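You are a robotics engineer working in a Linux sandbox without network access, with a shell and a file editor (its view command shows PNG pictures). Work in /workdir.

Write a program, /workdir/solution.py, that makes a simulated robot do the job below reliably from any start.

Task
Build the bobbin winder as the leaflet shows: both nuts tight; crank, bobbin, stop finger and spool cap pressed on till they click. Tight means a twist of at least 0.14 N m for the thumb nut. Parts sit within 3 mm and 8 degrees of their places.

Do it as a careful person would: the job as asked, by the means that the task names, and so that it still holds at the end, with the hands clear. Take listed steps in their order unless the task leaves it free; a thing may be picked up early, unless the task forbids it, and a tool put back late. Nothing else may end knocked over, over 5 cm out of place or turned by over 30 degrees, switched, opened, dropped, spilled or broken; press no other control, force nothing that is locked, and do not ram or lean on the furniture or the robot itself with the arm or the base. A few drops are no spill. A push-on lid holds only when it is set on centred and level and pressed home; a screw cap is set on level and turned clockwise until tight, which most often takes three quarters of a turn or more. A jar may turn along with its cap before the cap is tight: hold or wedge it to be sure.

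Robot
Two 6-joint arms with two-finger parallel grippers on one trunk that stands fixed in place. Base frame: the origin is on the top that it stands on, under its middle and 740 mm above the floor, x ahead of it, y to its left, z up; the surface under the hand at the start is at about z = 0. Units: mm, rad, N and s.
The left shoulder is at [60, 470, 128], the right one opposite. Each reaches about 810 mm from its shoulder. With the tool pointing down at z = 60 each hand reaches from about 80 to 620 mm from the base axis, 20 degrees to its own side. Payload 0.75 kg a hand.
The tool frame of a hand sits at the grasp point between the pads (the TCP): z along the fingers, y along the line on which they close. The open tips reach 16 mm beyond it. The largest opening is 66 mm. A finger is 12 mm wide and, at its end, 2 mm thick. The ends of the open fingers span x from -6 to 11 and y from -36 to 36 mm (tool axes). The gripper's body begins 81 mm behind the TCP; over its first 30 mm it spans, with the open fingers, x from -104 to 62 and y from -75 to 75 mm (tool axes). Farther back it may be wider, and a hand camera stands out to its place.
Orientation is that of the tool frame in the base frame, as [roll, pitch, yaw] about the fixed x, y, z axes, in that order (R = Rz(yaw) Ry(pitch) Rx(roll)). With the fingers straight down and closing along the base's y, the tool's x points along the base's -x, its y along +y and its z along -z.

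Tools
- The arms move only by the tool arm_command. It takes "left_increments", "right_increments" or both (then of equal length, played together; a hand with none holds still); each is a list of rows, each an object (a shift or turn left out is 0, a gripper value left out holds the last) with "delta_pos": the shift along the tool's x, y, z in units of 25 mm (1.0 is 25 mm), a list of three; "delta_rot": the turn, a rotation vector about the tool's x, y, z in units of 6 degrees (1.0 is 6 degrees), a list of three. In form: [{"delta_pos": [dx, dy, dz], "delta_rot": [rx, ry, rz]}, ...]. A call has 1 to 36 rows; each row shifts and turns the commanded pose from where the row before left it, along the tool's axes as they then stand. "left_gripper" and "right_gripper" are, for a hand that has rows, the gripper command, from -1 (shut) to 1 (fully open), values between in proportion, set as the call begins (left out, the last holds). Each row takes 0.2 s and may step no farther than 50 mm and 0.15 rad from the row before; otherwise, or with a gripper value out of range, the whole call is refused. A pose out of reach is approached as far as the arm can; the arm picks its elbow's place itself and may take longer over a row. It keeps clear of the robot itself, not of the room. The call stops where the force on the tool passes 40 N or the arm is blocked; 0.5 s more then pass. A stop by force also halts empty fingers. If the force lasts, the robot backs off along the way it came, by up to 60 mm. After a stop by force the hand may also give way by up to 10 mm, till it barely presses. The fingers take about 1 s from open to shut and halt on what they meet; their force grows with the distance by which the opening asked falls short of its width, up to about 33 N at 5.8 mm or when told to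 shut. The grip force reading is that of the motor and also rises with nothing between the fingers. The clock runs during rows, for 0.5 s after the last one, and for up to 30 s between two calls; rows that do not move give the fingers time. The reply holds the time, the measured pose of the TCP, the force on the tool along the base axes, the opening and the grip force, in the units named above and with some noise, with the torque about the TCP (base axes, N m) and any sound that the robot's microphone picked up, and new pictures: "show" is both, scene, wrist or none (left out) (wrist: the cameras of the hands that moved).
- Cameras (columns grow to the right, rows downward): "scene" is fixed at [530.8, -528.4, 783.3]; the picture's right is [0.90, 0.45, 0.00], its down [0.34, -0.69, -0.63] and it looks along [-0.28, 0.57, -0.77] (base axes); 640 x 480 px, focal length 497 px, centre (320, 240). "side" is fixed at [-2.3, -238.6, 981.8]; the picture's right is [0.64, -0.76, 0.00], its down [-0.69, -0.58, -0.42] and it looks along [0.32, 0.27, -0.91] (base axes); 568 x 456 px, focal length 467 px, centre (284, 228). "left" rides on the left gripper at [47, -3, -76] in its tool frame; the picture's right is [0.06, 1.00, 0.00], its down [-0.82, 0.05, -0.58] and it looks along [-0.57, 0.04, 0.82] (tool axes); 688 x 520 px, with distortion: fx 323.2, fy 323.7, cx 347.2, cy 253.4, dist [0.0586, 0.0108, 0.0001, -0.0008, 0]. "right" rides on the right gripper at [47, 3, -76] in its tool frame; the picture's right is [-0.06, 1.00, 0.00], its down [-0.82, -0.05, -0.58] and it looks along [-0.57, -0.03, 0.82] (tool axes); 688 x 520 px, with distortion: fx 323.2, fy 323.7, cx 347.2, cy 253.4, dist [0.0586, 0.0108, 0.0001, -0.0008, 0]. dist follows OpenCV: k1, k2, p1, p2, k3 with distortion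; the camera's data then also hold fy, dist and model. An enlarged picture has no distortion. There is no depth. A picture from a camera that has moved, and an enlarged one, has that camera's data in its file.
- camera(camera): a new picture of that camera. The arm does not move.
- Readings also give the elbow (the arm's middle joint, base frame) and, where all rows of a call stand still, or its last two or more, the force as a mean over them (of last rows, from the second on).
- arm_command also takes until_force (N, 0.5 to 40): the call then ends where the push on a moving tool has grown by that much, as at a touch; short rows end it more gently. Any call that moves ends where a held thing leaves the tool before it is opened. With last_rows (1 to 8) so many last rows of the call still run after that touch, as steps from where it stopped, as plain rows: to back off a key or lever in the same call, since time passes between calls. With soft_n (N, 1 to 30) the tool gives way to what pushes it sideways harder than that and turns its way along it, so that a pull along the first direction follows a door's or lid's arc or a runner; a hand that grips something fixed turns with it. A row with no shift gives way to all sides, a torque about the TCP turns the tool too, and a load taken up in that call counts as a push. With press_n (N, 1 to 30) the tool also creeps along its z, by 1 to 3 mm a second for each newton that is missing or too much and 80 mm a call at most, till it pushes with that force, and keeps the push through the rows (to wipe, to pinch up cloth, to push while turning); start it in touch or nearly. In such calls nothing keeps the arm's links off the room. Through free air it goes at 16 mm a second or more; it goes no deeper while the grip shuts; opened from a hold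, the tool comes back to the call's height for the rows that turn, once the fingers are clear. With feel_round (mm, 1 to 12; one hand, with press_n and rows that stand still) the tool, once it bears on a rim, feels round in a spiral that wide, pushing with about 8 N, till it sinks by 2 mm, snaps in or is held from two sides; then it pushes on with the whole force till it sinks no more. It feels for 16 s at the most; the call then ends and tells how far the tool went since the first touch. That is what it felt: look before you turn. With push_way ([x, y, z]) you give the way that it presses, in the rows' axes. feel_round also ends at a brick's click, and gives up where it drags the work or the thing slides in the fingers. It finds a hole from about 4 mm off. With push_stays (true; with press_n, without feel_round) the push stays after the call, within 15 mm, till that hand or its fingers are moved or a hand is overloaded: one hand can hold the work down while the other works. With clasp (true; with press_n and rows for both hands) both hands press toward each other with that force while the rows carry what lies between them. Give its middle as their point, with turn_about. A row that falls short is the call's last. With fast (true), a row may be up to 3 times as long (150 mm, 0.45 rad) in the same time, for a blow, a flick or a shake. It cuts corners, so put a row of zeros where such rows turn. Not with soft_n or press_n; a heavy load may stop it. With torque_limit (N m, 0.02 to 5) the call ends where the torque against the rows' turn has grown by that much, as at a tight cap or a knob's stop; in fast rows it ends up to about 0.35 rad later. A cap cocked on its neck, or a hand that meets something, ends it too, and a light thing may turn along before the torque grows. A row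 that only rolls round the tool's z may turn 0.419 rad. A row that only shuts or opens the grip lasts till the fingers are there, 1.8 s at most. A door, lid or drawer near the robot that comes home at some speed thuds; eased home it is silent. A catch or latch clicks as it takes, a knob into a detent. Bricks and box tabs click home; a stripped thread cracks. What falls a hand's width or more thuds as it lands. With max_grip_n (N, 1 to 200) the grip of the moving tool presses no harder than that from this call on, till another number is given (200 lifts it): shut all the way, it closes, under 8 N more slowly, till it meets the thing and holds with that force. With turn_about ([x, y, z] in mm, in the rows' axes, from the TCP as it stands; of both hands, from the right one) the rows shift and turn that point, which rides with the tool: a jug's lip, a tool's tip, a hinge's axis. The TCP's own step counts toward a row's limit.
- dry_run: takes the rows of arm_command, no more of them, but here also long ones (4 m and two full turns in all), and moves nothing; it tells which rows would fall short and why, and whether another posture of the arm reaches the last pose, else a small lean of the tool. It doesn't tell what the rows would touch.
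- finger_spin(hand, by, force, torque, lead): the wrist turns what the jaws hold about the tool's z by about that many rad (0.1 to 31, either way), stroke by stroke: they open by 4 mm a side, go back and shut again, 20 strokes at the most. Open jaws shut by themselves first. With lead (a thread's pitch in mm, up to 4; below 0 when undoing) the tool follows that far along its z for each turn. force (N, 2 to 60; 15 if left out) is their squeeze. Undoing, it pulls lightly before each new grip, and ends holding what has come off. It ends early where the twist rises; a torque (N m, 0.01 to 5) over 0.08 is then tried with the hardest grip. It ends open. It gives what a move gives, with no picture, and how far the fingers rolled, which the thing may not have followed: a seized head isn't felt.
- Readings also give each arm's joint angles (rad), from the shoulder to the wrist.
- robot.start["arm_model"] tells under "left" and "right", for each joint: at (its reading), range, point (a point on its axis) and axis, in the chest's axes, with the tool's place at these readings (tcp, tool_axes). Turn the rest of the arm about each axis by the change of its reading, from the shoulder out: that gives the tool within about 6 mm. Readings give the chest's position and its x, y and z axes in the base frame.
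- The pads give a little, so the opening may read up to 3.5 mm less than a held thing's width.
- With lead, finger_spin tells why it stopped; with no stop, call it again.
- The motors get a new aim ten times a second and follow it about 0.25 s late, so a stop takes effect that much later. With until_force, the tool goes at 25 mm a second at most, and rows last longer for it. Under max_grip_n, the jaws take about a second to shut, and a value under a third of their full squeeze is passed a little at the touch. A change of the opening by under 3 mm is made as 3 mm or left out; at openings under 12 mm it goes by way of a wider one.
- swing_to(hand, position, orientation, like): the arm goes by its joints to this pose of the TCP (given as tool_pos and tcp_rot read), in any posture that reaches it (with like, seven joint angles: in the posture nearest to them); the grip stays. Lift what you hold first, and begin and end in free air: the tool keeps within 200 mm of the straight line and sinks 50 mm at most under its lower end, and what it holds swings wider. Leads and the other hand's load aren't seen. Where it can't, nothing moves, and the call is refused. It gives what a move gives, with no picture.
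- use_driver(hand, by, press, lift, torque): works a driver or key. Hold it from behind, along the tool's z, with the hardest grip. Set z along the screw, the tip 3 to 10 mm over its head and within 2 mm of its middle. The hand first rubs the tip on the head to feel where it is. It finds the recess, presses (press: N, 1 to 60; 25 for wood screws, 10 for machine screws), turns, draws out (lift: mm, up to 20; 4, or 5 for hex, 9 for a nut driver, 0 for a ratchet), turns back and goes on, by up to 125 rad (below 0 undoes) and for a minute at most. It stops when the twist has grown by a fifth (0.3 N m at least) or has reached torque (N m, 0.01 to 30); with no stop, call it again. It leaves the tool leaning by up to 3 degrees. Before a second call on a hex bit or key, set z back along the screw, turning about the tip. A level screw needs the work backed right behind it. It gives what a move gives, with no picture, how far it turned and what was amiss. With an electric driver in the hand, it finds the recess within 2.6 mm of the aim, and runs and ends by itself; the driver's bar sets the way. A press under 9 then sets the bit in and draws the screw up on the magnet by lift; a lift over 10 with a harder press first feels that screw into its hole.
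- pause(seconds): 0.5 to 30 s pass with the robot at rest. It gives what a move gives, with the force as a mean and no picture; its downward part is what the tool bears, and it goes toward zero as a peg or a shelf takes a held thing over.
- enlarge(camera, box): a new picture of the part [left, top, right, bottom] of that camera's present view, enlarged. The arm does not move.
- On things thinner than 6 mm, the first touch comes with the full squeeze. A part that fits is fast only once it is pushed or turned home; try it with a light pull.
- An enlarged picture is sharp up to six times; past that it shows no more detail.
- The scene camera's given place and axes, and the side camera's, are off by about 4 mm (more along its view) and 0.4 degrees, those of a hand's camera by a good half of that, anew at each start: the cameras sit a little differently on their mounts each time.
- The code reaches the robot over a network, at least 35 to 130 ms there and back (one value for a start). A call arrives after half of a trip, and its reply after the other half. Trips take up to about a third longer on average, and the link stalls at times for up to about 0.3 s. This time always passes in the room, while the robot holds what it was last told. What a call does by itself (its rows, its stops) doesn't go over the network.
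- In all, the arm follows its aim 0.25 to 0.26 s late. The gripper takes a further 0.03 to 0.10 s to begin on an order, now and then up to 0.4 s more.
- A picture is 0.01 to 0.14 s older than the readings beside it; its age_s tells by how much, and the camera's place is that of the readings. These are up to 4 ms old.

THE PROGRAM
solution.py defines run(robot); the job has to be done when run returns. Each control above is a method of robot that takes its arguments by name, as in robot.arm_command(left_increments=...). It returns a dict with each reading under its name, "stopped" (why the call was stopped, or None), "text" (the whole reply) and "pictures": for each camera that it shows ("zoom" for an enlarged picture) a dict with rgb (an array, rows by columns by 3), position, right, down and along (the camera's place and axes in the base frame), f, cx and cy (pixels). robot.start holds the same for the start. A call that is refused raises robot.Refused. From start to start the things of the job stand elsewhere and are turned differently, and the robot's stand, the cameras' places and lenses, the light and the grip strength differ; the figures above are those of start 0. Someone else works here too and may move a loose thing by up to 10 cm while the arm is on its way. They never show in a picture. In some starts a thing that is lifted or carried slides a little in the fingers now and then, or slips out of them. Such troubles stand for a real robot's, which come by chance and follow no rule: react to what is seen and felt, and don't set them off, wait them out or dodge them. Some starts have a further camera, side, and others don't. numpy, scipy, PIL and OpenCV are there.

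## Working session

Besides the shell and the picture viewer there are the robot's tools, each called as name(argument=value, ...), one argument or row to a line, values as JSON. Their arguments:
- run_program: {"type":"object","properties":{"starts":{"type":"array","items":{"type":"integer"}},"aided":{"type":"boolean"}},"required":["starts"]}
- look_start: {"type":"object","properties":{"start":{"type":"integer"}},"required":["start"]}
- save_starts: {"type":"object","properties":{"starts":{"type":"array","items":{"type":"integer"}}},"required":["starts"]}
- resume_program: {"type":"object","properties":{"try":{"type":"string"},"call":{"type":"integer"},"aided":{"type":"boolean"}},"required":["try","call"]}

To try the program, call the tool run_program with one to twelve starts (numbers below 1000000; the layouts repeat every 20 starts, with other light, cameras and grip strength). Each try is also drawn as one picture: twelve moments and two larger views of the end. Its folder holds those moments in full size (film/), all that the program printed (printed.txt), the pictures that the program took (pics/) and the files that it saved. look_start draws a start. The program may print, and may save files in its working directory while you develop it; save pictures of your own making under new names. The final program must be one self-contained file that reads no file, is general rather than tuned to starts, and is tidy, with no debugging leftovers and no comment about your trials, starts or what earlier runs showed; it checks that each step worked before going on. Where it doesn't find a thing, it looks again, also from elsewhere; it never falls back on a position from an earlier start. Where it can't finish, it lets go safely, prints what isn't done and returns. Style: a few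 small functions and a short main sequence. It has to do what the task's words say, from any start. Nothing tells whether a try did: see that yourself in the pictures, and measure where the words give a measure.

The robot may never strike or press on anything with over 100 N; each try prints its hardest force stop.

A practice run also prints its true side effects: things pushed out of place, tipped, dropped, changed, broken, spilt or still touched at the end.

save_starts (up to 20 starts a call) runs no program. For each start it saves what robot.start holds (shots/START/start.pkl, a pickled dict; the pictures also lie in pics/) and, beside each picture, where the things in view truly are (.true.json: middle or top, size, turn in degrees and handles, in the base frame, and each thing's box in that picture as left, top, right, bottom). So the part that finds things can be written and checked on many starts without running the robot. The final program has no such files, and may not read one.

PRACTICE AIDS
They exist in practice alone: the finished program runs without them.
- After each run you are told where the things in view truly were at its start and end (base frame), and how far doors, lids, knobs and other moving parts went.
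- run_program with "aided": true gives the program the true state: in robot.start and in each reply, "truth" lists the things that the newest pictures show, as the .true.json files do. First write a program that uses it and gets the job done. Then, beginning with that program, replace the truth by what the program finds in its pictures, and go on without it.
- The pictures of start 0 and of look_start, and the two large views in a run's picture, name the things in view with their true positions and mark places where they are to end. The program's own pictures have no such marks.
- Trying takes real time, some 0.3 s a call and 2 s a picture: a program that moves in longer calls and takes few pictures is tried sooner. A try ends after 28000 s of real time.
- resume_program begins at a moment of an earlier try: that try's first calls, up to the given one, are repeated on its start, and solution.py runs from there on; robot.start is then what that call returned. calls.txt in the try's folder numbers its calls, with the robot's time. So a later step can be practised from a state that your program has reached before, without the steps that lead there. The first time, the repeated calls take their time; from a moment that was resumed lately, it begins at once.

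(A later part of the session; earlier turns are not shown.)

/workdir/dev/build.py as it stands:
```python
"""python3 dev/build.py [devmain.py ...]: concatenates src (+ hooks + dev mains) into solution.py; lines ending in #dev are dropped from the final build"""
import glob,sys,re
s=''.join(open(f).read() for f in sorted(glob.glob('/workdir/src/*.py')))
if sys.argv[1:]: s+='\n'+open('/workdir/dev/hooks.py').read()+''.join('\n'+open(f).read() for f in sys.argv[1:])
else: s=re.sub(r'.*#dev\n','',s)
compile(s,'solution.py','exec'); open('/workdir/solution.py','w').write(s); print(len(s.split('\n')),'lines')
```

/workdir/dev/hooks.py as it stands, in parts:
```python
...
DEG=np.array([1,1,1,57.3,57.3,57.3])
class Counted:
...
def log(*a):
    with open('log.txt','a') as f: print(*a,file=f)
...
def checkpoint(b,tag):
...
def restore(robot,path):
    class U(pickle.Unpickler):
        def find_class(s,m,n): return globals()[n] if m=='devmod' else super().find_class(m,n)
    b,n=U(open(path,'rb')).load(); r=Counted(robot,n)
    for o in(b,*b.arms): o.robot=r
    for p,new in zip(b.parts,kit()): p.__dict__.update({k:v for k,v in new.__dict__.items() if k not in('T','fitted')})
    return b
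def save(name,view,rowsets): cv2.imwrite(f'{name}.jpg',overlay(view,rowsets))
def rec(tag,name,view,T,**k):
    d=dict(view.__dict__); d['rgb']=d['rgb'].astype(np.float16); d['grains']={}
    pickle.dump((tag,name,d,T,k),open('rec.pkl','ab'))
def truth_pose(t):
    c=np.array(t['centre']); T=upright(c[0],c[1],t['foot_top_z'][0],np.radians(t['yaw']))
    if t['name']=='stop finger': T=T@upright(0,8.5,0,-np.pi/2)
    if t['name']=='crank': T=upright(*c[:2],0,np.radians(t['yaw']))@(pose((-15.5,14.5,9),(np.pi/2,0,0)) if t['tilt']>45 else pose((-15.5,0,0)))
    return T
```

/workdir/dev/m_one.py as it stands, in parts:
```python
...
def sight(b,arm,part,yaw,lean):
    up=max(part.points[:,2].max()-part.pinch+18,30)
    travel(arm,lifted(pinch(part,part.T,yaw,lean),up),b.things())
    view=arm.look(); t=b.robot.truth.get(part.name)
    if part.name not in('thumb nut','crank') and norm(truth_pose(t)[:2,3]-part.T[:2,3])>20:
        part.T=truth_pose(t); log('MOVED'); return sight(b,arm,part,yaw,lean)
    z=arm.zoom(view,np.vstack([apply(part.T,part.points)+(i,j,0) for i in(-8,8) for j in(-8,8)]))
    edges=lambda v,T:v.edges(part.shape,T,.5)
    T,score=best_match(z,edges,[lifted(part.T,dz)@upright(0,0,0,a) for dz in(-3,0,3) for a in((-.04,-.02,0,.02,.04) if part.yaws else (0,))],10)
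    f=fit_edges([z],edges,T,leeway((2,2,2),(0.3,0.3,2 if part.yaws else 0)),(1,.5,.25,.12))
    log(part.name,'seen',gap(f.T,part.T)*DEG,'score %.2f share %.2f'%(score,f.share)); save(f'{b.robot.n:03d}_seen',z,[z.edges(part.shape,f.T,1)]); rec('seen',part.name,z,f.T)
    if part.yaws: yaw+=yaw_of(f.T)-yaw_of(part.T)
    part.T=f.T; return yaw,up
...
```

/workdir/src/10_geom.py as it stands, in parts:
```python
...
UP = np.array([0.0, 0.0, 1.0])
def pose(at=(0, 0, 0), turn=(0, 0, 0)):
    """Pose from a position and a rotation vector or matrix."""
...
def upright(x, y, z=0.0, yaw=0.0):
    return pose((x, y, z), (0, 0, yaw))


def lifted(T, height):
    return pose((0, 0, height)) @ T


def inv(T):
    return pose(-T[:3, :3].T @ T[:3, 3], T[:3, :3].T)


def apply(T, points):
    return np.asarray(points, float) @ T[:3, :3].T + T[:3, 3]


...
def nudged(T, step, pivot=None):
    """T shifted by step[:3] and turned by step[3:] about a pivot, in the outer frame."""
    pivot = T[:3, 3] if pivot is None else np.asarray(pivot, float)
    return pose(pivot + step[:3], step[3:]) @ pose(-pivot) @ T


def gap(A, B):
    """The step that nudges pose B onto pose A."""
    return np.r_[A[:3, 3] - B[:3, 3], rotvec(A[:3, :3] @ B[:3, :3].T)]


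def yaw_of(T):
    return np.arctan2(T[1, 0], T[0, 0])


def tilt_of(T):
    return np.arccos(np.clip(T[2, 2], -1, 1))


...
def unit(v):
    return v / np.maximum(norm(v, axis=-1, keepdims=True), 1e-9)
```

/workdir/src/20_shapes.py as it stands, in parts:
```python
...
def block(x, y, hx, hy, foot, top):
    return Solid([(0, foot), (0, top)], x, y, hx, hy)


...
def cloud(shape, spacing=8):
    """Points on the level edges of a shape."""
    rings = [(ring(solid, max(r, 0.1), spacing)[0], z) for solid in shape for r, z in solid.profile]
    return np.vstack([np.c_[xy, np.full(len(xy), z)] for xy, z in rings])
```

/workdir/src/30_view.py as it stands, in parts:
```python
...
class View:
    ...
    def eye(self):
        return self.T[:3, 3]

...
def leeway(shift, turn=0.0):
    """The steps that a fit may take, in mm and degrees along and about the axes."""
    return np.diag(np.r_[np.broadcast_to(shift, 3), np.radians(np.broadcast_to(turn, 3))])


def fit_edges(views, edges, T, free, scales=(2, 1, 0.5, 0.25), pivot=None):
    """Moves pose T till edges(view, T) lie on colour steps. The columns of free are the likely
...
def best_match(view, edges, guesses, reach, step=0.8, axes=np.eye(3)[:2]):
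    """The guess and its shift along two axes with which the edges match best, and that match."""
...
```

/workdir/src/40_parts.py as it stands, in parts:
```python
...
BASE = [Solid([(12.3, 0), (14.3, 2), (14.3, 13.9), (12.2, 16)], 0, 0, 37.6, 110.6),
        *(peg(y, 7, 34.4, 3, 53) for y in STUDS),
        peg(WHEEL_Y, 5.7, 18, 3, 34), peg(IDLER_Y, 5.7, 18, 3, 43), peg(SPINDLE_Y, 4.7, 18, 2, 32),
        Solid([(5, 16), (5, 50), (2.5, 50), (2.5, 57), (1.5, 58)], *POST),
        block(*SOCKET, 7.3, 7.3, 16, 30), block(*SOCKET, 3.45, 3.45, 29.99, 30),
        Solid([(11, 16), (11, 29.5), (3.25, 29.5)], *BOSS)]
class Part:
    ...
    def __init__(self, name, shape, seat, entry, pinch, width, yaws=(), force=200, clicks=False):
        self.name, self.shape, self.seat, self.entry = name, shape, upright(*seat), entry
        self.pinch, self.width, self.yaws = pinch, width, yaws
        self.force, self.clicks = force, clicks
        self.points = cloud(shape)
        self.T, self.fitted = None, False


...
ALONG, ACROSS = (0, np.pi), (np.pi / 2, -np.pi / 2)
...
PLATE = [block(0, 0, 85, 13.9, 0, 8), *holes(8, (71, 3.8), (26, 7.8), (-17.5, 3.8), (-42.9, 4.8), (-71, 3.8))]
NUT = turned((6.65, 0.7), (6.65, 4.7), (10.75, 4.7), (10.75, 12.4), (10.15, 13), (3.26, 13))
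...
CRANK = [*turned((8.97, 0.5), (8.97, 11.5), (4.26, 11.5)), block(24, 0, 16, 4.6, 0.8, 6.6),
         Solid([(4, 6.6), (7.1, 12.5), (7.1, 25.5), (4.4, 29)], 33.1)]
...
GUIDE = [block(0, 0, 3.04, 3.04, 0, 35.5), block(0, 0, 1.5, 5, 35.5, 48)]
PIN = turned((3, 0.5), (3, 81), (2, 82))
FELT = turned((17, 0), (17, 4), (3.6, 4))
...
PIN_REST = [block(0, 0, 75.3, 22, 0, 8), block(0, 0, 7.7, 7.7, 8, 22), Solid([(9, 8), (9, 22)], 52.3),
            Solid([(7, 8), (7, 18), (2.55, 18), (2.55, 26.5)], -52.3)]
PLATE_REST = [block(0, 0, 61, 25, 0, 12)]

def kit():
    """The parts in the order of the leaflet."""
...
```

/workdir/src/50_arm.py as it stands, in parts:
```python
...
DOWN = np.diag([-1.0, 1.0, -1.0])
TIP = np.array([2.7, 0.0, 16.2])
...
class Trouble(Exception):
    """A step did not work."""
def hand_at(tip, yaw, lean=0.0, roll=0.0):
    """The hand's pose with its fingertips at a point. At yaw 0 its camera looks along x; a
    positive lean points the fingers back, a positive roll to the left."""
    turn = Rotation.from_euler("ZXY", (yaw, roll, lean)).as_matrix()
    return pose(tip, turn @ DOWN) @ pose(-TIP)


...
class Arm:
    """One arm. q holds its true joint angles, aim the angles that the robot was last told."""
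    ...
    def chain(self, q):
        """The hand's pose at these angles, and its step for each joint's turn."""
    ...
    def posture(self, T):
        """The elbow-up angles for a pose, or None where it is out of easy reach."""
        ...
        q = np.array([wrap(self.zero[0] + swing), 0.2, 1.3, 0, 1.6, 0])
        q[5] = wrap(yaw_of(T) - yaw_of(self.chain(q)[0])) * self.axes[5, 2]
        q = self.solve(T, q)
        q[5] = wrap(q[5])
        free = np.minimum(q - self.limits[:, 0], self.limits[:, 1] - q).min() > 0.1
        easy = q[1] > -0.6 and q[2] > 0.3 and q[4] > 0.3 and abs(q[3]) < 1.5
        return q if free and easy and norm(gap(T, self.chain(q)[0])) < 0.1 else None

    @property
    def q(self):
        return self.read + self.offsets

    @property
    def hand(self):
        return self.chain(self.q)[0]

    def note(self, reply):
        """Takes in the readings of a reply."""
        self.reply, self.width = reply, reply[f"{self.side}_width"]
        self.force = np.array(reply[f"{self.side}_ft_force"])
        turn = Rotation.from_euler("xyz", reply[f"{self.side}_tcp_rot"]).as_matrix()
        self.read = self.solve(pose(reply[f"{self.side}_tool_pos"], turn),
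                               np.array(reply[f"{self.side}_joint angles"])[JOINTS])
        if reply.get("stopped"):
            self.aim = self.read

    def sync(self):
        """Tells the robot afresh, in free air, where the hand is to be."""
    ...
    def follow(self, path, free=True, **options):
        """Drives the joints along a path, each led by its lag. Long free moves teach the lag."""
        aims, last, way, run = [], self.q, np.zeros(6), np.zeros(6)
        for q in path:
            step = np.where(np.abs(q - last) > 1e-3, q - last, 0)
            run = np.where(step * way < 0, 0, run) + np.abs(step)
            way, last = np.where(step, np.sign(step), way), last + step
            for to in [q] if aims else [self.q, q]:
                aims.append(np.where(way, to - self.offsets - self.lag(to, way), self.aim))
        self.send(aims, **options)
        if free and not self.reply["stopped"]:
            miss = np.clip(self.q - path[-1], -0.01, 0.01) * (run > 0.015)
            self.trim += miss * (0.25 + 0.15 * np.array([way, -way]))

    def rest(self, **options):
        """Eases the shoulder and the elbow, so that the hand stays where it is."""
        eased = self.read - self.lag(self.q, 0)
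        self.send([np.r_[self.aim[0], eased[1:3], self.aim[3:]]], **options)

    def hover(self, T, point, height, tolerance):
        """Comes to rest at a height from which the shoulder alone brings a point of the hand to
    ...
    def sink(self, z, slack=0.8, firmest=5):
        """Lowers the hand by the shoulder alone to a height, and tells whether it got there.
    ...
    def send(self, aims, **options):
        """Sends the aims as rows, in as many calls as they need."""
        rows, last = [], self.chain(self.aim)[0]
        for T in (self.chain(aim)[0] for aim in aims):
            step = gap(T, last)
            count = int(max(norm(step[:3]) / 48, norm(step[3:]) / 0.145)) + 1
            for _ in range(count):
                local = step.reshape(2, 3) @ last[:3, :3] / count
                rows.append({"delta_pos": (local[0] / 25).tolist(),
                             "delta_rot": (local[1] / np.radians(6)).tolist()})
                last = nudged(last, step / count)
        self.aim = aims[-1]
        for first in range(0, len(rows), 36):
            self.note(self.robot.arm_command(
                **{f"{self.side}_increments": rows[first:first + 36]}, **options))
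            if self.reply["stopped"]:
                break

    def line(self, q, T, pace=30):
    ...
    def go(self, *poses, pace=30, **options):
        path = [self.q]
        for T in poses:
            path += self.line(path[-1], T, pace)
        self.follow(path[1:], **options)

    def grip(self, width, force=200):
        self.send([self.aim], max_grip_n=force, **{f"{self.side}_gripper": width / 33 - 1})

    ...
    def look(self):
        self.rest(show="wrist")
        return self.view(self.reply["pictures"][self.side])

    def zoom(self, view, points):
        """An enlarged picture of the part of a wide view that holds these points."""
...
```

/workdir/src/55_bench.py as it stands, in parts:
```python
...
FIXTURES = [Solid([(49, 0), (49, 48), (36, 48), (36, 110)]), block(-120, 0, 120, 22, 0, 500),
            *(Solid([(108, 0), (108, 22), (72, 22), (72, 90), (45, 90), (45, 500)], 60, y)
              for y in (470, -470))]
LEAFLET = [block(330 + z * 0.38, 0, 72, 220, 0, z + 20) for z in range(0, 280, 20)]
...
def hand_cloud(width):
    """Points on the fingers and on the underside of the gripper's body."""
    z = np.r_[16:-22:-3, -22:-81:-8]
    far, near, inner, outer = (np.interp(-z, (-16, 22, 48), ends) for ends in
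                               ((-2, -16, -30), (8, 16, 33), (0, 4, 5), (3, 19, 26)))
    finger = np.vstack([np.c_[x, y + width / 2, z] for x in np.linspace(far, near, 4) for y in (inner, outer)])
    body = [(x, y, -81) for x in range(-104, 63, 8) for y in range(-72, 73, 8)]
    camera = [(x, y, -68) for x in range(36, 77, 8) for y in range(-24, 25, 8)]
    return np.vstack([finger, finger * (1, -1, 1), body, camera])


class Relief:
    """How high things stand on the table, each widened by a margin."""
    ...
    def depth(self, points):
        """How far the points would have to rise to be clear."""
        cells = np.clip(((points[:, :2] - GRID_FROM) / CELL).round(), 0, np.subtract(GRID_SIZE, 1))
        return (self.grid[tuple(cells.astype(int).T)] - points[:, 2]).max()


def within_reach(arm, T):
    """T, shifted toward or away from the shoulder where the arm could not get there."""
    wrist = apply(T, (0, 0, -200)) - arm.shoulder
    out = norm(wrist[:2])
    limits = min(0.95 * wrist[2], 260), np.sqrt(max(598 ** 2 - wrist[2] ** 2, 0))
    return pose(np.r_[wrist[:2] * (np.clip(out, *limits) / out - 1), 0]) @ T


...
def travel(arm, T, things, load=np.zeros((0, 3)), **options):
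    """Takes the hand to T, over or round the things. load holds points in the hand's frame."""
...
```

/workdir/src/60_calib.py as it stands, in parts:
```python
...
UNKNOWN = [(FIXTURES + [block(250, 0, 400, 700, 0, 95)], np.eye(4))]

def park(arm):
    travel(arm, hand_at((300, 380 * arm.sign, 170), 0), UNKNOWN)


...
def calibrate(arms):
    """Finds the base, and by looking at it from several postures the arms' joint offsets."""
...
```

View /tmp/m.png

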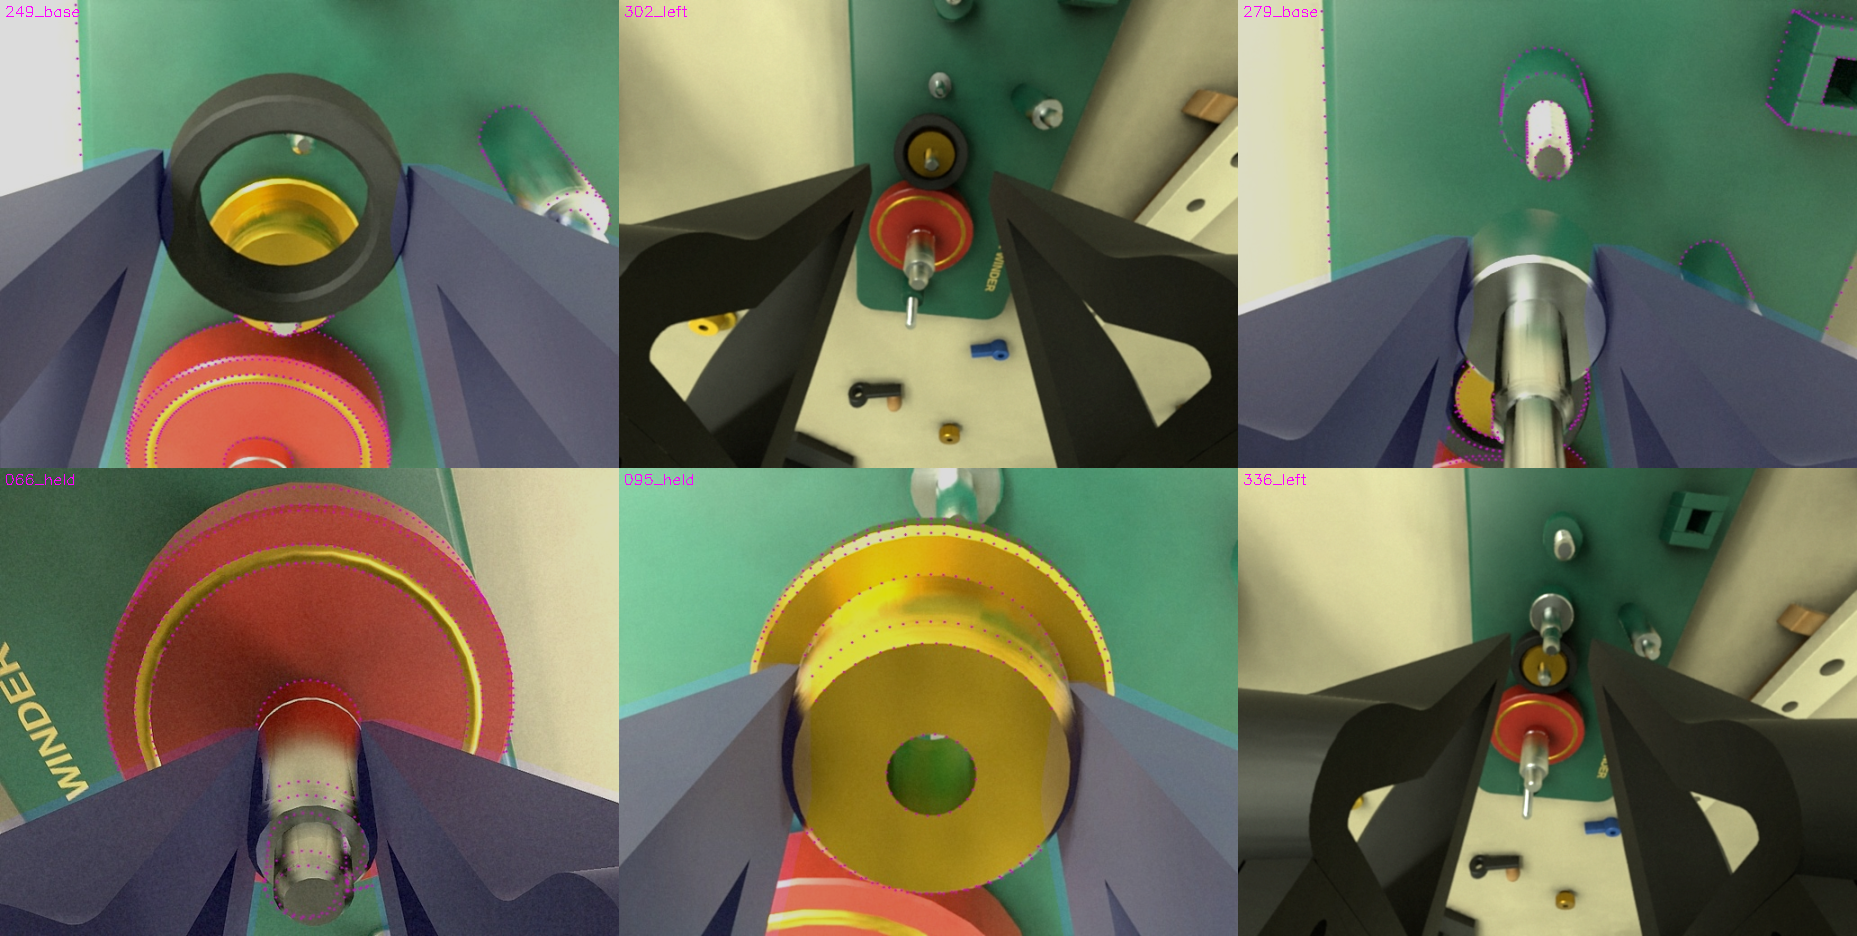

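```bash
cd /workdir && python3 - <<'E'
def sub(p,a,b,n=1):
    s=open(p).read(); assert s.count(a)>=1,(p,a); open(p,'w').write(s.replace(a,b) if n==0 else s.replace(a,b,n))
sub('src/40_parts.py','PLATE_REST = [block(0, 0, 61, 25, 0, 12)]','PLATE_REST = [block(x, 0, 6, 25, 0, 12) for x in (-55, 55)]')
sub('src/50_arm.py','''            if self.reply["stopped"]:
                break
''','''            JL.append((self.side, self.aim, self.read, self.force, self.reply[self.side + '_ft_torque'], self.reply['stopped'], len(rows) - first, self.chain(self.read)[1]))  #dev
            if self.reply["stopped"] and "feel_round" not in options:
                raise Trouble(self.reply["stopped"])
''')
sub('src/50_arm.py','if free and not self.reply["stopped"]:','if free:')
sub('src/55_bench.py','''    body = [(x, y, -81) for x in range(-104, 63, 8) for y in range(-72, 73, 8)]
''','''    body = [(x, y, -81) for x in range(-104, 63, 8) for y in range(-72, 73, 8)]
    body += [(x, y, z) for x in range(-104, 81, 23) for y in (-75, -25, 25, 75) for z in (-111, -140)]
''')
open('dev/hooks.py','a').write('JL=[]\n')
E
cat > src/70_plan.py <<'E'

# ------------------------------------------------------------------ choosing arm, grasp and goal

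# The grasp is the hand's pose in the part's frame. The goal is the part's pose: in the base's
# frame if it is the seat, else a free place on the table.
Plan = namedtuple("Plan", "arm grasp goal seated")
ALL_WAYS = np.arange(24) * np.pi / 12


def grasp_of(part, yaw, lean, x=0.0, z=None):
    return hand_at((x, 0, part.pinch if z is None else z), yaw, lean) @ pose((0, 0, 5))


def opening(width):
    return min(width + 14, 66)


class Room:
    """Tells how easily an arm can have its hand at a pose beside a part."""

    def __init__(self, bench, part):
        self.reliefs = [Relief(bench.things(part), margin) for margin in (0, 4, 10)]
        self.points = hand_cloud(opening(part.width))

    def cost(self, arm, T, rise=45):
        points = apply(T, self.points)
        depths = [relief.depth(points + (0, 0, 2)) for relief in self.reliefs]
        q = arm.posture(T) if depths[0] < 0 else None
        if q is None or arm.posture(lifted(T, rise)) is None:
            return np.inf
        awkward = 0.1 * abs(q[5]) + abs(q[3]) + 3 * max(0.8 - q[2], 0) + 3 * max(-0.4 - q[1], 0)
        return awkward + 1.5 * (depths[1] > 0) + 0.5 * (depths[2] > 0)


def cheapest(options):
    """The option of the least finite cost, from pairs of cost and option."""
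    cost, option = min(options, key=lambda pair: pair[0], default=(np.inf, None))
    return (cost, option) if cost < np.inf else (np.inf, None)


def put_options(room, arm, part, grasp, T, rise=45):
    """Costs and goals for putting a part at T, turned any way if it is round."""
    for spin in (0,) if part.yaws else ALL_WAYS:
        goal = T @ upright(0, 0, 0, spin)
        yield room.cost(arm, goal @ grasp, rise), goal


def direct_plan(bench, part, room):
    """A way to take an upright part straight to its seat, or None."""
    best, seat = (np.inf, None), bench.base @ part.seat
    for lean in (0, -0.15, 0.15, -0.3):
        for arm in bench.arms:
            if best[0] < 8 * abs(lean) + 1:
                continue
            takes = [(room.cost(arm, part.T @ grasp), grasp)
                     for grasp in (grasp_of(part, yaw, lean) for yaw in part.yaws or ALL_WAYS)]
            for cost, grasp in takes if part.yaws else [cheapest(takes)]:
                if cost < np.inf:
                    more, goal = cheapest(put_options(room, arm, part, grasp, seat, part.lead + 30))
                    plan = goal is not None and Plan(arm, grasp, inv(bench.base) @ goal, True)
                    best = cheapest([best, (cost + more + 8 * abs(lean), plan)])
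    return best[1]
E
cat > src/80_work.py <<'E'

# ------------------------------------------------------------------ taking and putting


class Bench:
    """The robot, and what is known of the things on the table."""

    def __init__(self, robot):
        self.robot, self.arms = robot, [Arm(robot, side) for side in ("right", "left")]
        self.parts, self.rests, self.base = kit(), [], None

    def things(self, *without):
        """Everything that stands in the way, as pairs of shape and pose."""
        parts = [(part.shape, self.base @ part.seat if part.fitted else part.T)
                 for part in self.parts if part not in without and (part.fitted or part.T is not None)]
        return [(FIXTURES, np.eye(4)), (BASE + LEAFLET, self.base), *self.rests, *parts]


def around(part, T, margin):
    return np.vstack([apply(T, part.points) + (x, y, 0) for x in (-margin, margin) for y in (-margin, margin)])


def sight_part(bench, arm, part):
    """Measures closely where a part lies under the hand."""
    view = arm.zoom(arm.look(), around(part, part.T, 10))
    others = [thing for thing in bench.things(part)[2:] if norm(thing[1][:2, 3] - part.T[:2, 3]) < 70]

    def edges(view, T):
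        return view.edges(part.shape, T, 0.5, others)

    turns = np.linspace(-3, 3, 7) / norm(part.points[:, :2], axis=1).max() if part.yaws else [0]
    guesses = [nudged(part.T, np.r_[0, 0, z, 0, 0, turn]) for z in (-3, 0, 3) for turn in turns]
    T, score = best_match(view, edges, guesses, 11)
    fit = fit_edges([view], edges, T, leeway(2, (0.3, 0.3, 3 * bool(part.yaws))), (1, 0.5, 0.25, 0.12))
    log(part.name, 'seen', bench.robot.n, gap(fit.T, part.T) * DEG, 'score %.2f share %.2f' % (score, fit.share)); save(f'{bench.robot.n:03d}_seen', view, [edges(view, fit.T)[::2]]); rec('seen', part.name, view, fit.T)  #dev
    if score < 0.35 or fit.share < 0.5:
        part.T = None
        raise Trouble(f"the {part.name} is not where it was")
    part.T = fit.T


def sight_held(bench, arm, part, held, wide):
    """The part's pose in the hand, measured afresh."""
    view = arm.zoom(wide, apply(arm.hand @ held, part.points))
    T, axes = arm.hand @ held, arm.hand[:3, :3]

    def edges(view, T):
        return view.edges(part.shape, T, 0.4)

    free = np.kron(np.eye(2), axes) @ leeway((1, 0.5, 0.7), (0.5, 1.5, bool(part.yaws)))
    fit = fit_edges([view], edges, T, free, (1, 0.5, 0.25, 0.12), apply(arm.hand, TIP - (0, 0, 5)))
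    log('  held', bench.robot.n, gap(inv(arm.hand) @ fit.T, held) * DEG, 'tilt %.1f share %.2f' % (tilt_of(fit.T) * 57.3, fit.share), 'pinch', apply(inv(arm.hand) @ fit.T, (0, 0, part.pinch))); save(f'{bench.robot.n:03d}_held', view, [edges(view, fit.T)[::2]]); rec('held', part.name, view, fit.T, hand=arm.hand)  #dev
    return inv(arm.hand) @ fit.T


def pick(bench, part, plan):
    """Takes a part up, and gives its pose in the hand."""
    arm = plan.arm
    for other in bench.arms:
        if other is not arm and not other.parked:
            park(other, bench.things())
    arm.sync()
    arm.grip(opening(part.width))
    tips = apply(part.T @ plan.grasp, TIP)[2]
    rise = max(apply(part.T, part.points)[:, 2].max() - tips + 12, 30)
    travel(arm, lifted(part.T @ plan.grasp, rise), bench.things())
    sight_part(bench, arm, part)
    T = part.T @ plan.grasp
    arm.go(lifted(T, rise - 6), lifted(T, 14), pace=8)
    arm.hover(T, TIP, 6, 0.9)
    arm.sink(T[2, 3], firmest=3)
    arm.rest()
    arm.grip(0, part.force)
    log('  grasp', gap(arm.hand, T) * DEG, 'width', arm.width)  #dev
    if not -4 < arm.width - part.width < 1.5:
        raise Trouble(f"the fingers missed the {part.name}")
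    held = inv(arm.hand) @ part.T
    held = pose((0, -apply(held @ plan.grasp, TIP)[1], 0)) @ held
    held = sight_held(bench, arm, part, held, arm.look())
    arm.go(lifted(arm.hand, 22), pace=5, free=False)
    return held


def sight_base(bench, arm, part, held, wide):
    """The base's pose as this hand's camera sees it round the part's seat."""
    spot = apply(bench.base, (*part.seat[:2, 3], part.entry))
    box = np.array([(x, y, z) for x in (-32, 32) for y in (-32, 32) for z in (-25, 0)])
    view = arm.zoom(wide, spot + box)
    shapes = [(BASE, np.eye(4))] + [(other.shape, other.seat) for other in bench.parts if other.fitted]

    def edges(view, T):
        placed = [(shape, T @ seat) for shape, seat in shapes]
        hiding = [(part.shape, arm.hand @ held), (BASE[1:], placed[0][1])] + placed[1:]
        return np.vstack([view.edges(shape, at, 0.7, [h for h in hiding if h[1] is not at])
                          for shape, at in placed])

    fit = fit_edges([view, wide], edges, bench.base, leeway(3, 0.5), (2, 1, 0.5, 0.25, 0.15), spot)
    log('  base', bench.robot.n, np.r_[apply(fit.T @ inv(bench.base), spot) - spot, gap(fit.T, bench.base)[3:]] * DEG, 'share %.2f' % fit.share); save(f'{bench.robot.n:03d}_base', view, [edges(view, fit.T)[::2]]); rec('base', part.name, view, fit.T)  #dev
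    return fit.T


def line_up(bench, part, plan, held):
    """Carries the part to where the camera sees both it and its seat. Gives the hand's pose
    with the part seated, and the part's pose in the hand."""
    arm, things, load = plan.arm, bench.things(part), apply(held, part.points)
    T = lifted(bench.base @ plan.goal @ inv(held), part.lead + 12)
    aside = min(norm(part.points[:, :2], axis=1).max(), 27) + 8
    beside = pose(-aside * unit(T[:3, 0] * (1, 1, 0))) @ T
    points = apply(beside, np.vstack([load, hand_cloud(arm.width)]))
    beside = within_reach(arm, lifted(beside, max(Relief(things, 6).depth(points) + 8, 0)))
    travel(arm, beside, things, load)
    wide = arm.look()
    held = sight_held(bench, arm, part, held, wide)
    seated = sight_base(bench, arm, part, held, wide) @ plan.goal @ inv(held)
    arm.go(lifted(seated, max(beside[2, 3] - seated[2, 3], part.lead + 14)), pace=8)
    return seated, held


def engage(arm, part, seated, held):
    """Starts the part on its mate, feeling for it if it does not go on at once."""
    entry = lifted(seated, part.lead)
    arm.hover(entry, held[:3, 3], 5, 0.45)
    def st(tag): log('  ', tag, arm.robot.n, np.r_[apply(arm.hand, held[:3, 3]) - apply(entry, held[:3, 3]), gap(arm.hand, entry)[3:]] * DEG, 'F', arm.force, 'w', arm.width)  #dev
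    engage.st = st  #dev
    went = arm.sink(entry[2, 3] - 4.5, 1.8)
    st('engage')  #dev
    return went


def feel(arm, part, seated):
    arm.send([arm.aim], press_n=6, feel_round=3, push_way=(-arm.hand[2, :3]).tolist())
    engage.st('felt')  #dev
    return arm.hand[2, 3] < seated[2, 3] + part.lead - 2.7


def let_go(arm, width):
    arm.rest()
    arm.grip(width)
    arm.go(lifted(arm.hand, 40), pace=6, free=False)
E
python3 - <<'E'
def sub(p,a,b,n=1):
    s=open(p).read(); assert s.count(a)>=1,(p,a); open(p,'w').write(s.replace(a,b) if n==0 else s.replace(a,b,n))
sub('/workdir/src/40_parts.py','        self.points = cloud(shape)\n','        self.points, self.lead = cloud(shape), entry - seat[2]\n')
sub('/workdir/src/60_calib.py','''def park(arm):
    travel(arm, hand_at((300, 380 * arm.sign, 170), 0), UNKNOWN)''','''def park(arm, things=UNKNOWN):
    arm.sync()
    travel(arm, hand_at((300, 380 * arm.sign, 170), 0), things)''')
sub('/workdir/src/50_arm.py','''    def note(self''','''    @property
    def parked(self):
        return self.hand[1, 3] * self.sign > 350 and self.hand[2, 3] > 150

    def note(self''')
E
cat > dev/m_two.py <<'E'
def truths(b,p):
    b.robot.camera(camera='scene') if False else None
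    t=b.robot.truth.get(p.name); return t
def setup(robot):
    b=Bench(robot); truth=list(robot.start['truth'])
    for a in b.arms: park(a)
    b.base=calibrate(b.arms)
    truth=list({(t['name'],*t['centre']):t for t in truth+list(robot.truth.values())}.values())
    for p in b.parts:
        t=next(t for t in truth if t['name']==p.name); truth.remove(t); p.T=truth_pose(t)
        if p.name=='bridge plate': b.rests.append((PLATE_REST,lifted(p.T,-12)))
        if p.name=='thread guide': b.rests.append((PIN_REST,lifted(p.T,-8)))
    return b
def tell(b,arm,part):
    arm.look()
    for t in arm.reply.get('truth',[]):
        if t['name']==part.name: log('  truth',t['centre'],t['foot_top_z'],t['tilt'],t['yaw'])
def text(arm): return [l for l in arm.reply['text'].split('\n') if not l.startswith(('left_','right_','chest'))]
def one(b,part):
    for k in range(3):
        try:
            t0=time.process_time(); plan=direct_plan(b,part,Room(b,part)); arm=plan.arm
            log('PLAN',part.name,arm.side,'%.1fs'%(time.process_time()-t0),'yaw',(yaw_of(part.T@plan.grasp)*57.3+180)%360,(yaw_of(plan.goal@plan.grasp)*57.3+180)%360,'lean',tilt_of(plan.grasp@inv(pose((0,0,0),DOWN)))*57.3)
            held=pick(b,part,plan); break
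        except Trouble as e:
            log('TROUBLE',e); let_go(arm,opening(part.width))
            if part.T is None: part.T=truth_pose(b.robot.truth[part.name])
    seated,held=line_up(b,part,plan,held)
    went=engage(arm,part,seated,held)
    if part.shape is NUT:
        for k in range(3):
            arm.note(b.robot.finger_spin(hand=arm.side,by=31,force=20,torque=.2,lead=1.5)); engage.st('spun'); tell(b,arm,part)
        arm.sync()
    else:
        if not went and not part.clicks: went=feel(arm,part,seated)
        for d in((3,6,9,12,15) if part.clicks else (3,)):
            arm.go(lifted(seated,-d),pace=4,free=False); engage.st('down %d lead %.1f'%(d,part.lead))
            if 'click' in arm.reply['text']: log(text(arm)); break
    let_go(arm,opening(part.width)); part.fitted=True; tell(b,arm,part)
def run(robot):
    res=open('/workdir/dev/resume.txt').read().split()
    b=restore(robot,res[0]) if res else setup(Counted(robot))
    if not res: checkpoint(b,'cal')
    try:
        for i in([int(x) for x in res[1:]] or range(15)):
            part=b.parts[i]
            if not part.fitted: one(b,part); checkpoint(b,str(i))
    finally: pickle.dump(JL,open('jl.pkl','wb'))
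E
echo /workdir/runs/020_start0/cp_3.pkl 4 5 > dev/resume.txt; python3 dev/build.py dev/m_two.py
```

```text
1162 lines
```

resume_program(
  try="020_start0",
  call=293,
  aided=true,
)

```text
start 0: the program crashed; ended at 530 s after 33 calls; force stops 0; side effects: none; picture: runs/021_start0/film.png
truly, at the start (base frame, mm): drive wheel middle [409.0, -213.0, 24.0], turned -56.0 degrees; idler hub middle [338.0, 364.0, 7.0], turned 83.0 degrees; rubber tyre middle [362.0, 229.0, 5.0], turned -157.0 degrees; spindle middle [430.0, 352.0, 23.0], turned 24.0 degrees; bridge plate middle [338.0, -53.0, 16.0], turned -100.0 degrees; spool pin middle [296.0, 150.0, 49.0], turned -89.0 degrees; felt pad middle [294.0, 254.0, 20.0], turned -89.0 degrees; thread spool middle [203.0, 394.0, 26.0], turned -97.0 degrees; thread guide middle [295.0, 202.0, 32.0], turned -89.0 degrees; thumb nut middle [481.0, -251.0, 7.0], turned 100.0 degrees; thumb nut middle [266.0, -340.0, 7.0], turned 145.0 degrees; crank middle [185.0, -277.0, 8.0], turned 6.0 degrees; bobbin middle [325.0, 68.0, 6.0], turned 76.0 degrees; stop finger middle [277.0, -193.0, 6.0], turned -72.0 degrees; spool cap middle [59.0, -181.0, 6.0], turned -130.0 degrees; pin rest middle [295.0, 202.0, 13.0], turned -89.0 degrees
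truly, at the end (base frame, mm): drive wheel middle [206.0, -65.0, 42.0], turned -29.0 degrees; idler hub middle [206.0, -22.0, 25.0], turned 26.0 degrees; rubber tyre middle [206.0, -22.0, 26.0], turned 150.0 degrees; spindle middle [206.0, 4.0, 41.0], turned -39.0 degrees; bridge plate middle [207.0, -38.0, 38.0], turned -90.0 degrees; spool pin middle [296.0, 150.0, 49.0], turned -89.0 degrees; felt pad middle [294.0, 254.0, 20.0], turned -89.0 degrees; thread spool middle [203.0, 394.0, 26.0], turned -97.0 degrees; thread guide middle [295.0, 202.0, 32.0], turned -89.0 degrees; thumb nut middle [481.0, -251.0, 7.0], turned 100.0 degrees; thumb nut middle [266.0, -340.0, 7.0], turned 145.0 degrees; crank middle [185.0, -277.0, 8.0], turned 6.0 degrees; bobbin middle [325.0, 68.0, 6.0], turned 76.0 degrees; stop finger middle [277.0, -193.0, 6.0], turned -72.0 degrees; spool cap middle [59.0, -181.0, 6.0], turned -130.0 degrees; winder base middle [220.0, -20.0, 29.0], turned -90.0 degrees
Traceback (most recent call last):
  File "solution.py", line 1160, in run
    if not part.fitted: one(b,part); checkpoint(b,str(i))
                        ~~~^^^^^^^^
  File "solution.py", line 1135, in one
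    t0=time.process_time(); plan=direct_plan(b,part,Room(b,part)); arm=plan.arm
                                                                       ^^^^^^^^
AttributeError: 'NoneType' object has no attribute 'arm'
```

```bash
cd /workdir && cat runs/021*/log.txt | grep -v "^      " | cut -c1-420
```

```text
PLAN bridge plate right 0.3s yaw 79.99263386072491 89.99337047465242 lean 0.0
bridge plate seen 300 [ 0.94  4.04 -1.41 -0.09  0.01  0.87] score 0.84 share 0.90
  grasp [-0.46  0.6  -1.34 -0.18 -0.03  0.15] width 27.0
  held 309 [ 0.14 -0.01  0.06  0.01 -0.05 -0.09] tilt 0.1 share 0.89 pinch [ 3.34 -0.01  9.93]
  held 313 [-0.04 -0.01 -0.04 -0.12  0.05 -0.03] tilt 0.5 share 0.88 pinch [ 3.29 -0.03  9.9 ]
  base 314 [-0.14  0.5  -1.19  0.17  0.28 -0.07] share 0.80
   engage 321 [-0.93 -1.06 -4.75 -0.66 -0.02  0.05] F [-2.  -6.5 -0.5] w 27.0
   down 3 lead 23.6 322 [ -0.17  -0.13 -23.61   0.04   0.2   -0.11] F [ 0.9  4.1 15.4] w 27.0
  truth [207.0, -38.0, 38.0] [34.0, 42.0] 0 -90.0
CHECKPOINT 4 326 clock 529.9
```

```bash
cd /workdir && cat > src/70_plan.py <<'E'

# ------------------------------------------------------------------ choosing arm, grasp and goal

# The grasp is the hand's pose in the part's frame. The goal is the part's pose: in the base's
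# frame if it is the seat, else at a free place on the table.
Plan = namedtuple("Plan", "arm grasp goal seated")
ALL_WAYS = np.arange(24) * np.pi / 12


def opening(width):
    return min(width + 14, 66)


def grasps(part, leans):
    """Grasps that lean so far from the part's axis."""
    yaws = ACROSS if part.lying else part.yaws or ALL_WAYS
    return [hand_at(part.hold[:3], yaw, lean) @ pose((0, 0, 5 - 2 * part.lying))
            for lean in leans for yaw in yaws]


def cheapest(options):
    """The pair of cost and option with the least cost; the option is None if none is possible."""
    cost, option = min(options, key=lambda pair: pair[0], default=(np.inf, None))
    return cost, option if cost < np.inf else None


class Room:
    """Tells how easily an arm can have its hand at a pose on a part."""

    def __init__(self, bench, part):
        self.reliefs = [Relief(bench.things(part), margin) for margin in (0, 4, 10)]
        self.points = hand_cloud(opening(part.hold[3]))

    def cost(self, arm, T, rise=45):
        depths = [relief.depth(apply(T, self.points)) - 2 for relief in self.reliefs]
        q = arm.posture(T) if depths[0] < 0 else None
        if q is None or arm.posture(lifted(T, rise)) is None:
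            return np.inf
        awkward = 0.1 * abs(q[5]) + abs(q[3]) + 3 * max(0.8 - q[2], 0) + 3 * max(-0.4 - q[1], 0)
        return awkward + 3 * (depths[1] > 0) + 0.7 * (depths[2] > 0)

    def takes(self, arm, T, grasps):
        return [(self.cost(arm, T @ grasp), grasp) for grasp in grasps]

    def puts(self, arm, grasp, goals, rise=45):
        return [(self.cost(arm, goal @ grasp, rise), goal) for goal in goals]


def direct_plan(bench, part, room):
    """The best way to take a standing part straight to its seat, and its cost."""
    best = np.inf, None
    seats = [bench.base @ part.seat @ upright(0, 0, 0, yaw) for yaw in ([0] if part.yaws else ALL_WAYS)]
    for lean in [] if part.lying else [0] if part.shape is NUT else [0, -0.15, 0.15, -0.3, 0.3]:
        for arm in bench.arms if best[0] > 8 * abs(lean) + 0.5 else []:
            takes = room.takes(arm, part.T, grasps(part, [lean]))
            for cost, grasp in takes if part.yaws else [cheapest(takes)]:
                more, goal = cheapest(room.puts(arm, grasp, seats, part.lead + 30) if cost < np.inf else [])
                if goal is not None:
                    plan = Plan(arm, grasp, inv(bench.base) @ goal, True)
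                    best = cheapest([best, (cost + more + 8 * abs(lean), plan)])
    return best


def free_places(bench, part):
    """Clear places on the table in easy reach of the arm nearest to the part's seat."""
    seat = (bench.base @ part.seat)[:3, 3]
    shoulder = min((arm.shoulder for arm in bench.arms), key=lambda point: norm(point - seat))
    relief = Relief(bench.things(part), norm(part.points[:, :2], axis=1).max() + 20)
    places = [np.array([x, y, 0.0]) for x in range(60, 440, 20) for y in range(-400, 401, 20)]
    places = [p for p in places if 250 < norm((p - shoulder)[:2]) < 540 and relief.depth(p[None]) <= 0]
    return sorted(places, key=lambda p: norm(p - part.T[:3, 3]) + norm(p - seat) + 0.7 * norm(p - shoulder))


def staged_plan(bench, part, room):
    """A way to stand the part on a better place, or else to lay it down ready for that."""
    raising = grasps(part, (-0.75, 0.75))
    groups = [raising, grasps(part, (-1.57, 1.57)), grasps(part, (-1.25, 1.25, -1.9, 1.9))]
    if not part.lying:
        groups = [grasps(part, {-lean, lean}) for lean in (0, 0.15, 0.3, 0.45, 0.6, 0.75)]
    places = free_places(bench, part)[:120:3]
    for tight, group, arm in ((t, g, a) for t in (2.5, 6) for g in groups for a in bench.arms):
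        cost, grasp = cheapest(room.takes(arm, part.T, group))
        stands = not part.lying or group is raising
        attitude = np.eye(4) if stands else pose(-part.T[:3, 3] * (1, 1, 0)) @ part.T
        for place in places if cost < tight else []:
            goals = [pose(place, yaw * UP) @ attitude for yaw in ALL_WAYS[::2]]
            if not stands:
                goals = [goal for goal in goals if cheapest(room.takes(arm, goal, raising))[0] < 1]
            cost, goal = cheapest(room.puts(arm, grasp, goals))
            if cost < 2.5:
                return Plan(arm, grasp, goal, False)
    return None


def choose_plan(bench, part):
    room = Room(bench, part)
    cost, plan = direct_plan(bench, part, room)
    if cost > 4 and part.stands_alone and not (plan and part.moves):
        plan = staged_plan(bench, part, room) or plan
    if plan is None:
        raise Trouble(f"the {part.name} is out of reach")
    return plan
E
python3 - <<'E'
def sub(p,a,b,n=1):
    s=open(p).read(); assert s.count(a)>=1,(p,a); open(p,'w').write(s.replace(a,b) if n==0 else s.replace(a,b,n))
sub('src/40_parts.py','''        self.T, self.fitted = None, False
''','''        self.stands_alone = shape not in (GUIDE, PIN, FELT, PLATE)
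        self.T, self.fitted, self.moves = None, False, 0

    @property
    def lying(self):
        return tilt_of(self.T) > 0.8

    @property
    def hold(self):
        """The point at which the fingers take it as it now lies, and its width there."""
        return (33.1, 0, 19, 14.2) if self.lying and self.shape is CRANK else (0, 0, self.pinch, self.width)
''')
sub('src/55_bench.py','camera = [(x, y, -68) for x in range(36, 77, 8) for y in range(-24, 25, 8)]','camera = [(x, y, z) for x, z in ((40, -74), (53, -67), (67, -60), (80, -80)) for y in range(-24, 25, 8)]')
sub('src/55_bench.py','body = [(x, y, -81)','body = [(x, y, -76)')
sub('src/80_work.py','''    fit = fit_edges([view], edges, T, leeway(2, (0.3, 0.3, 3 * bool(part.yaws))), (1, 0.5, 0.25, 0.12))''','''    free = leeway(2, 3 if part.lying else (0.5, 0.5, 3 * bool(part.yaws)))
    fit = fit_edges([view], edges, T, free, (1, 0.5, 0.25, 0.12))''')
sub('src/80_work.py','''    arm.grip(opening(part.width))
    tips''','''    width = part.hold[3]
    arm.grip(opening(width))
    tips''')
sub('src/80_work.py','if not -4 < arm.width - part.width < 1.5:','if not -4 < arm.width - width < 1.5:')
open('src/80_work.py','a').write('''

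def set_down(bench, part, plan, held):
    """Puts the part on the free place that the plan names."""
    arm, width = plan.arm, part.hold[3]
    travel(arm, lifted(plan.goal @ inv(held), 25), bench.things(part), apply(held, part.points))
    held = sight_held(bench, arm, part, held, arm.look())
    T = plan.goal @ inv(held)
    arm.hover(T, TIP, 6, 2)
    arm.sink(T[2, 3] - 5, firmest=3.5)
    part.T, part.moves = arm.hand @ held, part.moves + 1
    log('  set down', gap(part.T, plan.goal) * DEG, arm.force)  #dev
    let_go(arm, opening(width))
''')
sub('dev/hooks.py',"if k not in('T','fitted')})","if k not in('T','fitted') and not(k=='moves' and hasattr(p,k))})")
s=open('dev/m_two.py').read()
a=s.index('def one('); b=s.index('    seated,held=line_up')
s=s[:a]+'''def one(b,part):
    for k in range(6):
        try:
            t0=time.process_time(); plan=choose_plan(b,part); arm=plan.arm
            log('PLAN',part.name,arm.side,'%.1fs'%(time.process_time()-t0),'seated' if plan.seated else plan.goal[:3,3],'yaw %.0f %.0f lean %.0f'%((yaw_of(part.T@plan.grasp)*57.3+180)%360,(yaw_of(plan.goal@plan.grasp)*57.3+180)%360,180-tilt_of(plan.grasp)*57.3))
            held=pick(b,part,plan)
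            if plan.seated: break
            set_down(b,part,plan,held); tell(b,arm,part)
        except Trouble as e:
            log('TROUBLE',e); let_go(arm,opening(part.width))
            if part.T is None: part.T=truth_pose(b.robot.truth[part.name])
'''+s[b:]
open('dev/m_two.py','w').write(s)
E
echo /workdir/runs/021_start0/cp_4.pkl 5 > dev/resume.txt; python3 dev/build.py dev/m_two.py
```

```text
1229 lines
```

resume_program(
  try="021_start0",
  call=326,
  aided=true,
)

```text
start 0: the program ran to its end; ended at 708 s after 65 calls; force stops 0; side effects: none; picture: runs/022_start0/film.png
truly, at the start (base frame, mm): drive wheel middle [409.0, -213.0, 24.0], turned -56.0 degrees; idler hub middle [338.0, 364.0, 7.0], turned 83.0 degrees; rubber tyre middle [362.0, 229.0, 5.0], turned -157.0 degrees; spindle middle [430.0, 352.0, 23.0], turned 24.0 degrees; bridge plate middle [338.0, -53.0, 16.0], turned -100.0 degrees; spool pin middle [296.0, 150.0, 49.0], turned -89.0 degrees; felt pad middle [294.0, 254.0, 20.0], turned -89.0 degrees; thread spool middle [203.0, 394.0, 26.0], turned -97.0 degrees; thread guide middle [295.0, 202.0, 32.0], turned -89.0 degrees; thumb nut middle [481.0, -251.0, 7.0], turned 100.0 degrees; thumb nut middle [266.0, -340.0, 7.0], turned 145.0 degrees; crank middle [185.0, -277.0, 8.0], turned 6.0 degrees; bobbin middle [325.0, 68.0, 6.0], turned 76.0 degrees; stop finger middle [277.0, -193.0, 6.0], turned -72.0 degrees; spool cap middle [59.0, -181.0, 6.0], turned -130.0 degrees; pin rest middle [295.0, 202.0, 13.0], turned -89.0 degrees
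truly, at the end (base frame, mm): drive wheel middle [210.0, -60.0, 42.0], turned -28.0 degrees; idler hub middle [209.0, -17.0, 25.0], turned 27.0 degrees; rubber tyre middle [209.0, -17.0, 26.0], turned 151.0 degrees; spindle middle [209.0, 8.0, 41.0], turned -38.0 degrees; bridge plate middle [210.0, -35.0, 38.0], turned -89.0 degrees; spool pin middle [296.0, 150.0, 49.0], turned -89.0 degrees; felt pad middle [294.0, 254.0, 20.0], turned -89.0 degrees; thread spool middle [203.0, 394.0, 26.0], turned -97.0 degrees; thread guide middle [295.0, 202.0, 32.0], turned -89.0 degrees; thumb nut middle [211.0, -105.0, 54.0], turned -141.0 degrees; thumb nut middle [266.0, -340.0, 7.0], turned 145.0 degrees; crank middle [185.0, -277.0, 8.0], turned 6.0 degrees; bobbin middle [325.0, 68.0, 6.0], turned 76.0 degrees; stop finger middle [277.0, -193.0, 6.0], turned -72.0 degrees; spool cap middle [59.0, -181.0, 6.0], turned -130.0 degrees; winder base middle [223.0, -15.0, 29.0], turned -89.0 degrees
```

```bash
cd /workdir && cat runs/022*/log.txt | grep -v "^      " | cut -c1-420
```

```text
PLAN thumb nut right 0.6s [ 320. -220.    0.] yaw 220 30 lean 26
thumb nut seen 331 [ 3.38  5.29  1.45 -0.01  0.05 -0.  ] score 0.90 share 0.83
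  grasp [-0.55  0.99  0.16  0.2  -0.01  0.08] width 20.7
  held 342 [-0.45 -0.05  1.01 -0.03 -0.07  0.  ] tilt 0.0 share 0.89 pinch [ 1.98 -0.07 12.26]
  held 346 [-0.04 -0.01  0.05  0.01 -0.05 -0.  ] tilt 0.3 share 0.88 pinch [ 1.95 -0.08 12.32]
  set down [-0.69  1.45  1.1   0.32 -0.24  0.13] [-3.3 -1.3  9.4]
  truth [316.0, -222.0, 7.0] [0.0, 13.0] 0 -90.0
  truth [266.0, -340.0, 7.0] [0.0, 13.0] 0 145.0
PLAN thumb nut right 0.8s seated yaw 45 75 lean -0
thumb nut seen 360 [-0.18 -0.42  1.76 -0.19  0.07  0.  ] score 0.86 share 0.84
  grasp [ 0.43  1.42  0.46  0.43 -0.28 -0.23] width 20.4
  held 370 [ 0.13  0.03  1.12 -0.03  0.24  0.  ] tilt 0.0 share 0.90 pinch [ 4.19  0.03 12.74]
  held 374 [-0.09  0.02  0.11 -0.09 -0.17 -0.  ] tilt 0.5 share 0.90 pinch [ 4.13  0.04 12.85]
  base 375 [ 0.67  1.08 -0.09 -0.    0.26  0.1 ] share 0.77
   engage 380 [-0.66 -0.6  -2.91 -0.46  0.22 -0.18] F [-3.2 -9.   4.8] w 20.4
   call 381 finger_spin | clock: 672.2 / fingers rolled: 2.793 / strokes: 3 / stopped: the grip shut on nothing
   spun 381 [-12.86  -5.54 -26.33  -3.07   1.71 -41.85] F [-5.6 -6.1  2. ] w 28.9
  truth [210.0, -105.0, 54.0] [48.0, 61.0] 0 153.0
  truth [266.0, -340.0, 7.0] [0.0, 13.0] 0 145.0
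   call 383 finger_spin | clock: 698.2 / fingers rolled: 0.262 / strokes: 1 / stopped: the grip shut on nothing
   spun 383 [-28.37   1.85 -33.94  -1.14   2.59 -86.73] F [0.5 1.8 1.5] w 0.0
  truth [211.0, -105.0, 54.0] [48.0, 61.0] 0 -141.0
  truth [266.0, -340.0, 7.0] [0.0, 13.0] 0 145.0
   call 385 finger_spin | clock: 701.0 / fingers rolled: 0.0 / strokes: 0 / stopped: the jaws are shut, and hold nothing
   spun 385 [-28.27   2.4  -33.24  -1.03   2.65 -86.74] F [-0.8 -0.1 -3.3] w 0.0
  truth [211.0, -105.0, 54.0] [48.0, 61.0] 0 -141.0
  truth [266.0, -340.0, 7.0] [0.0, 13.0] 0 145.0
  truth [211.0, -105.0, 54.0] [48.0, 61.0] 0 -141.0
  truth [266.0, -340.0, 7.0] [0.0, 13.0] 0 145.0
CHECKPOINT 5 391 clock 707.5
```

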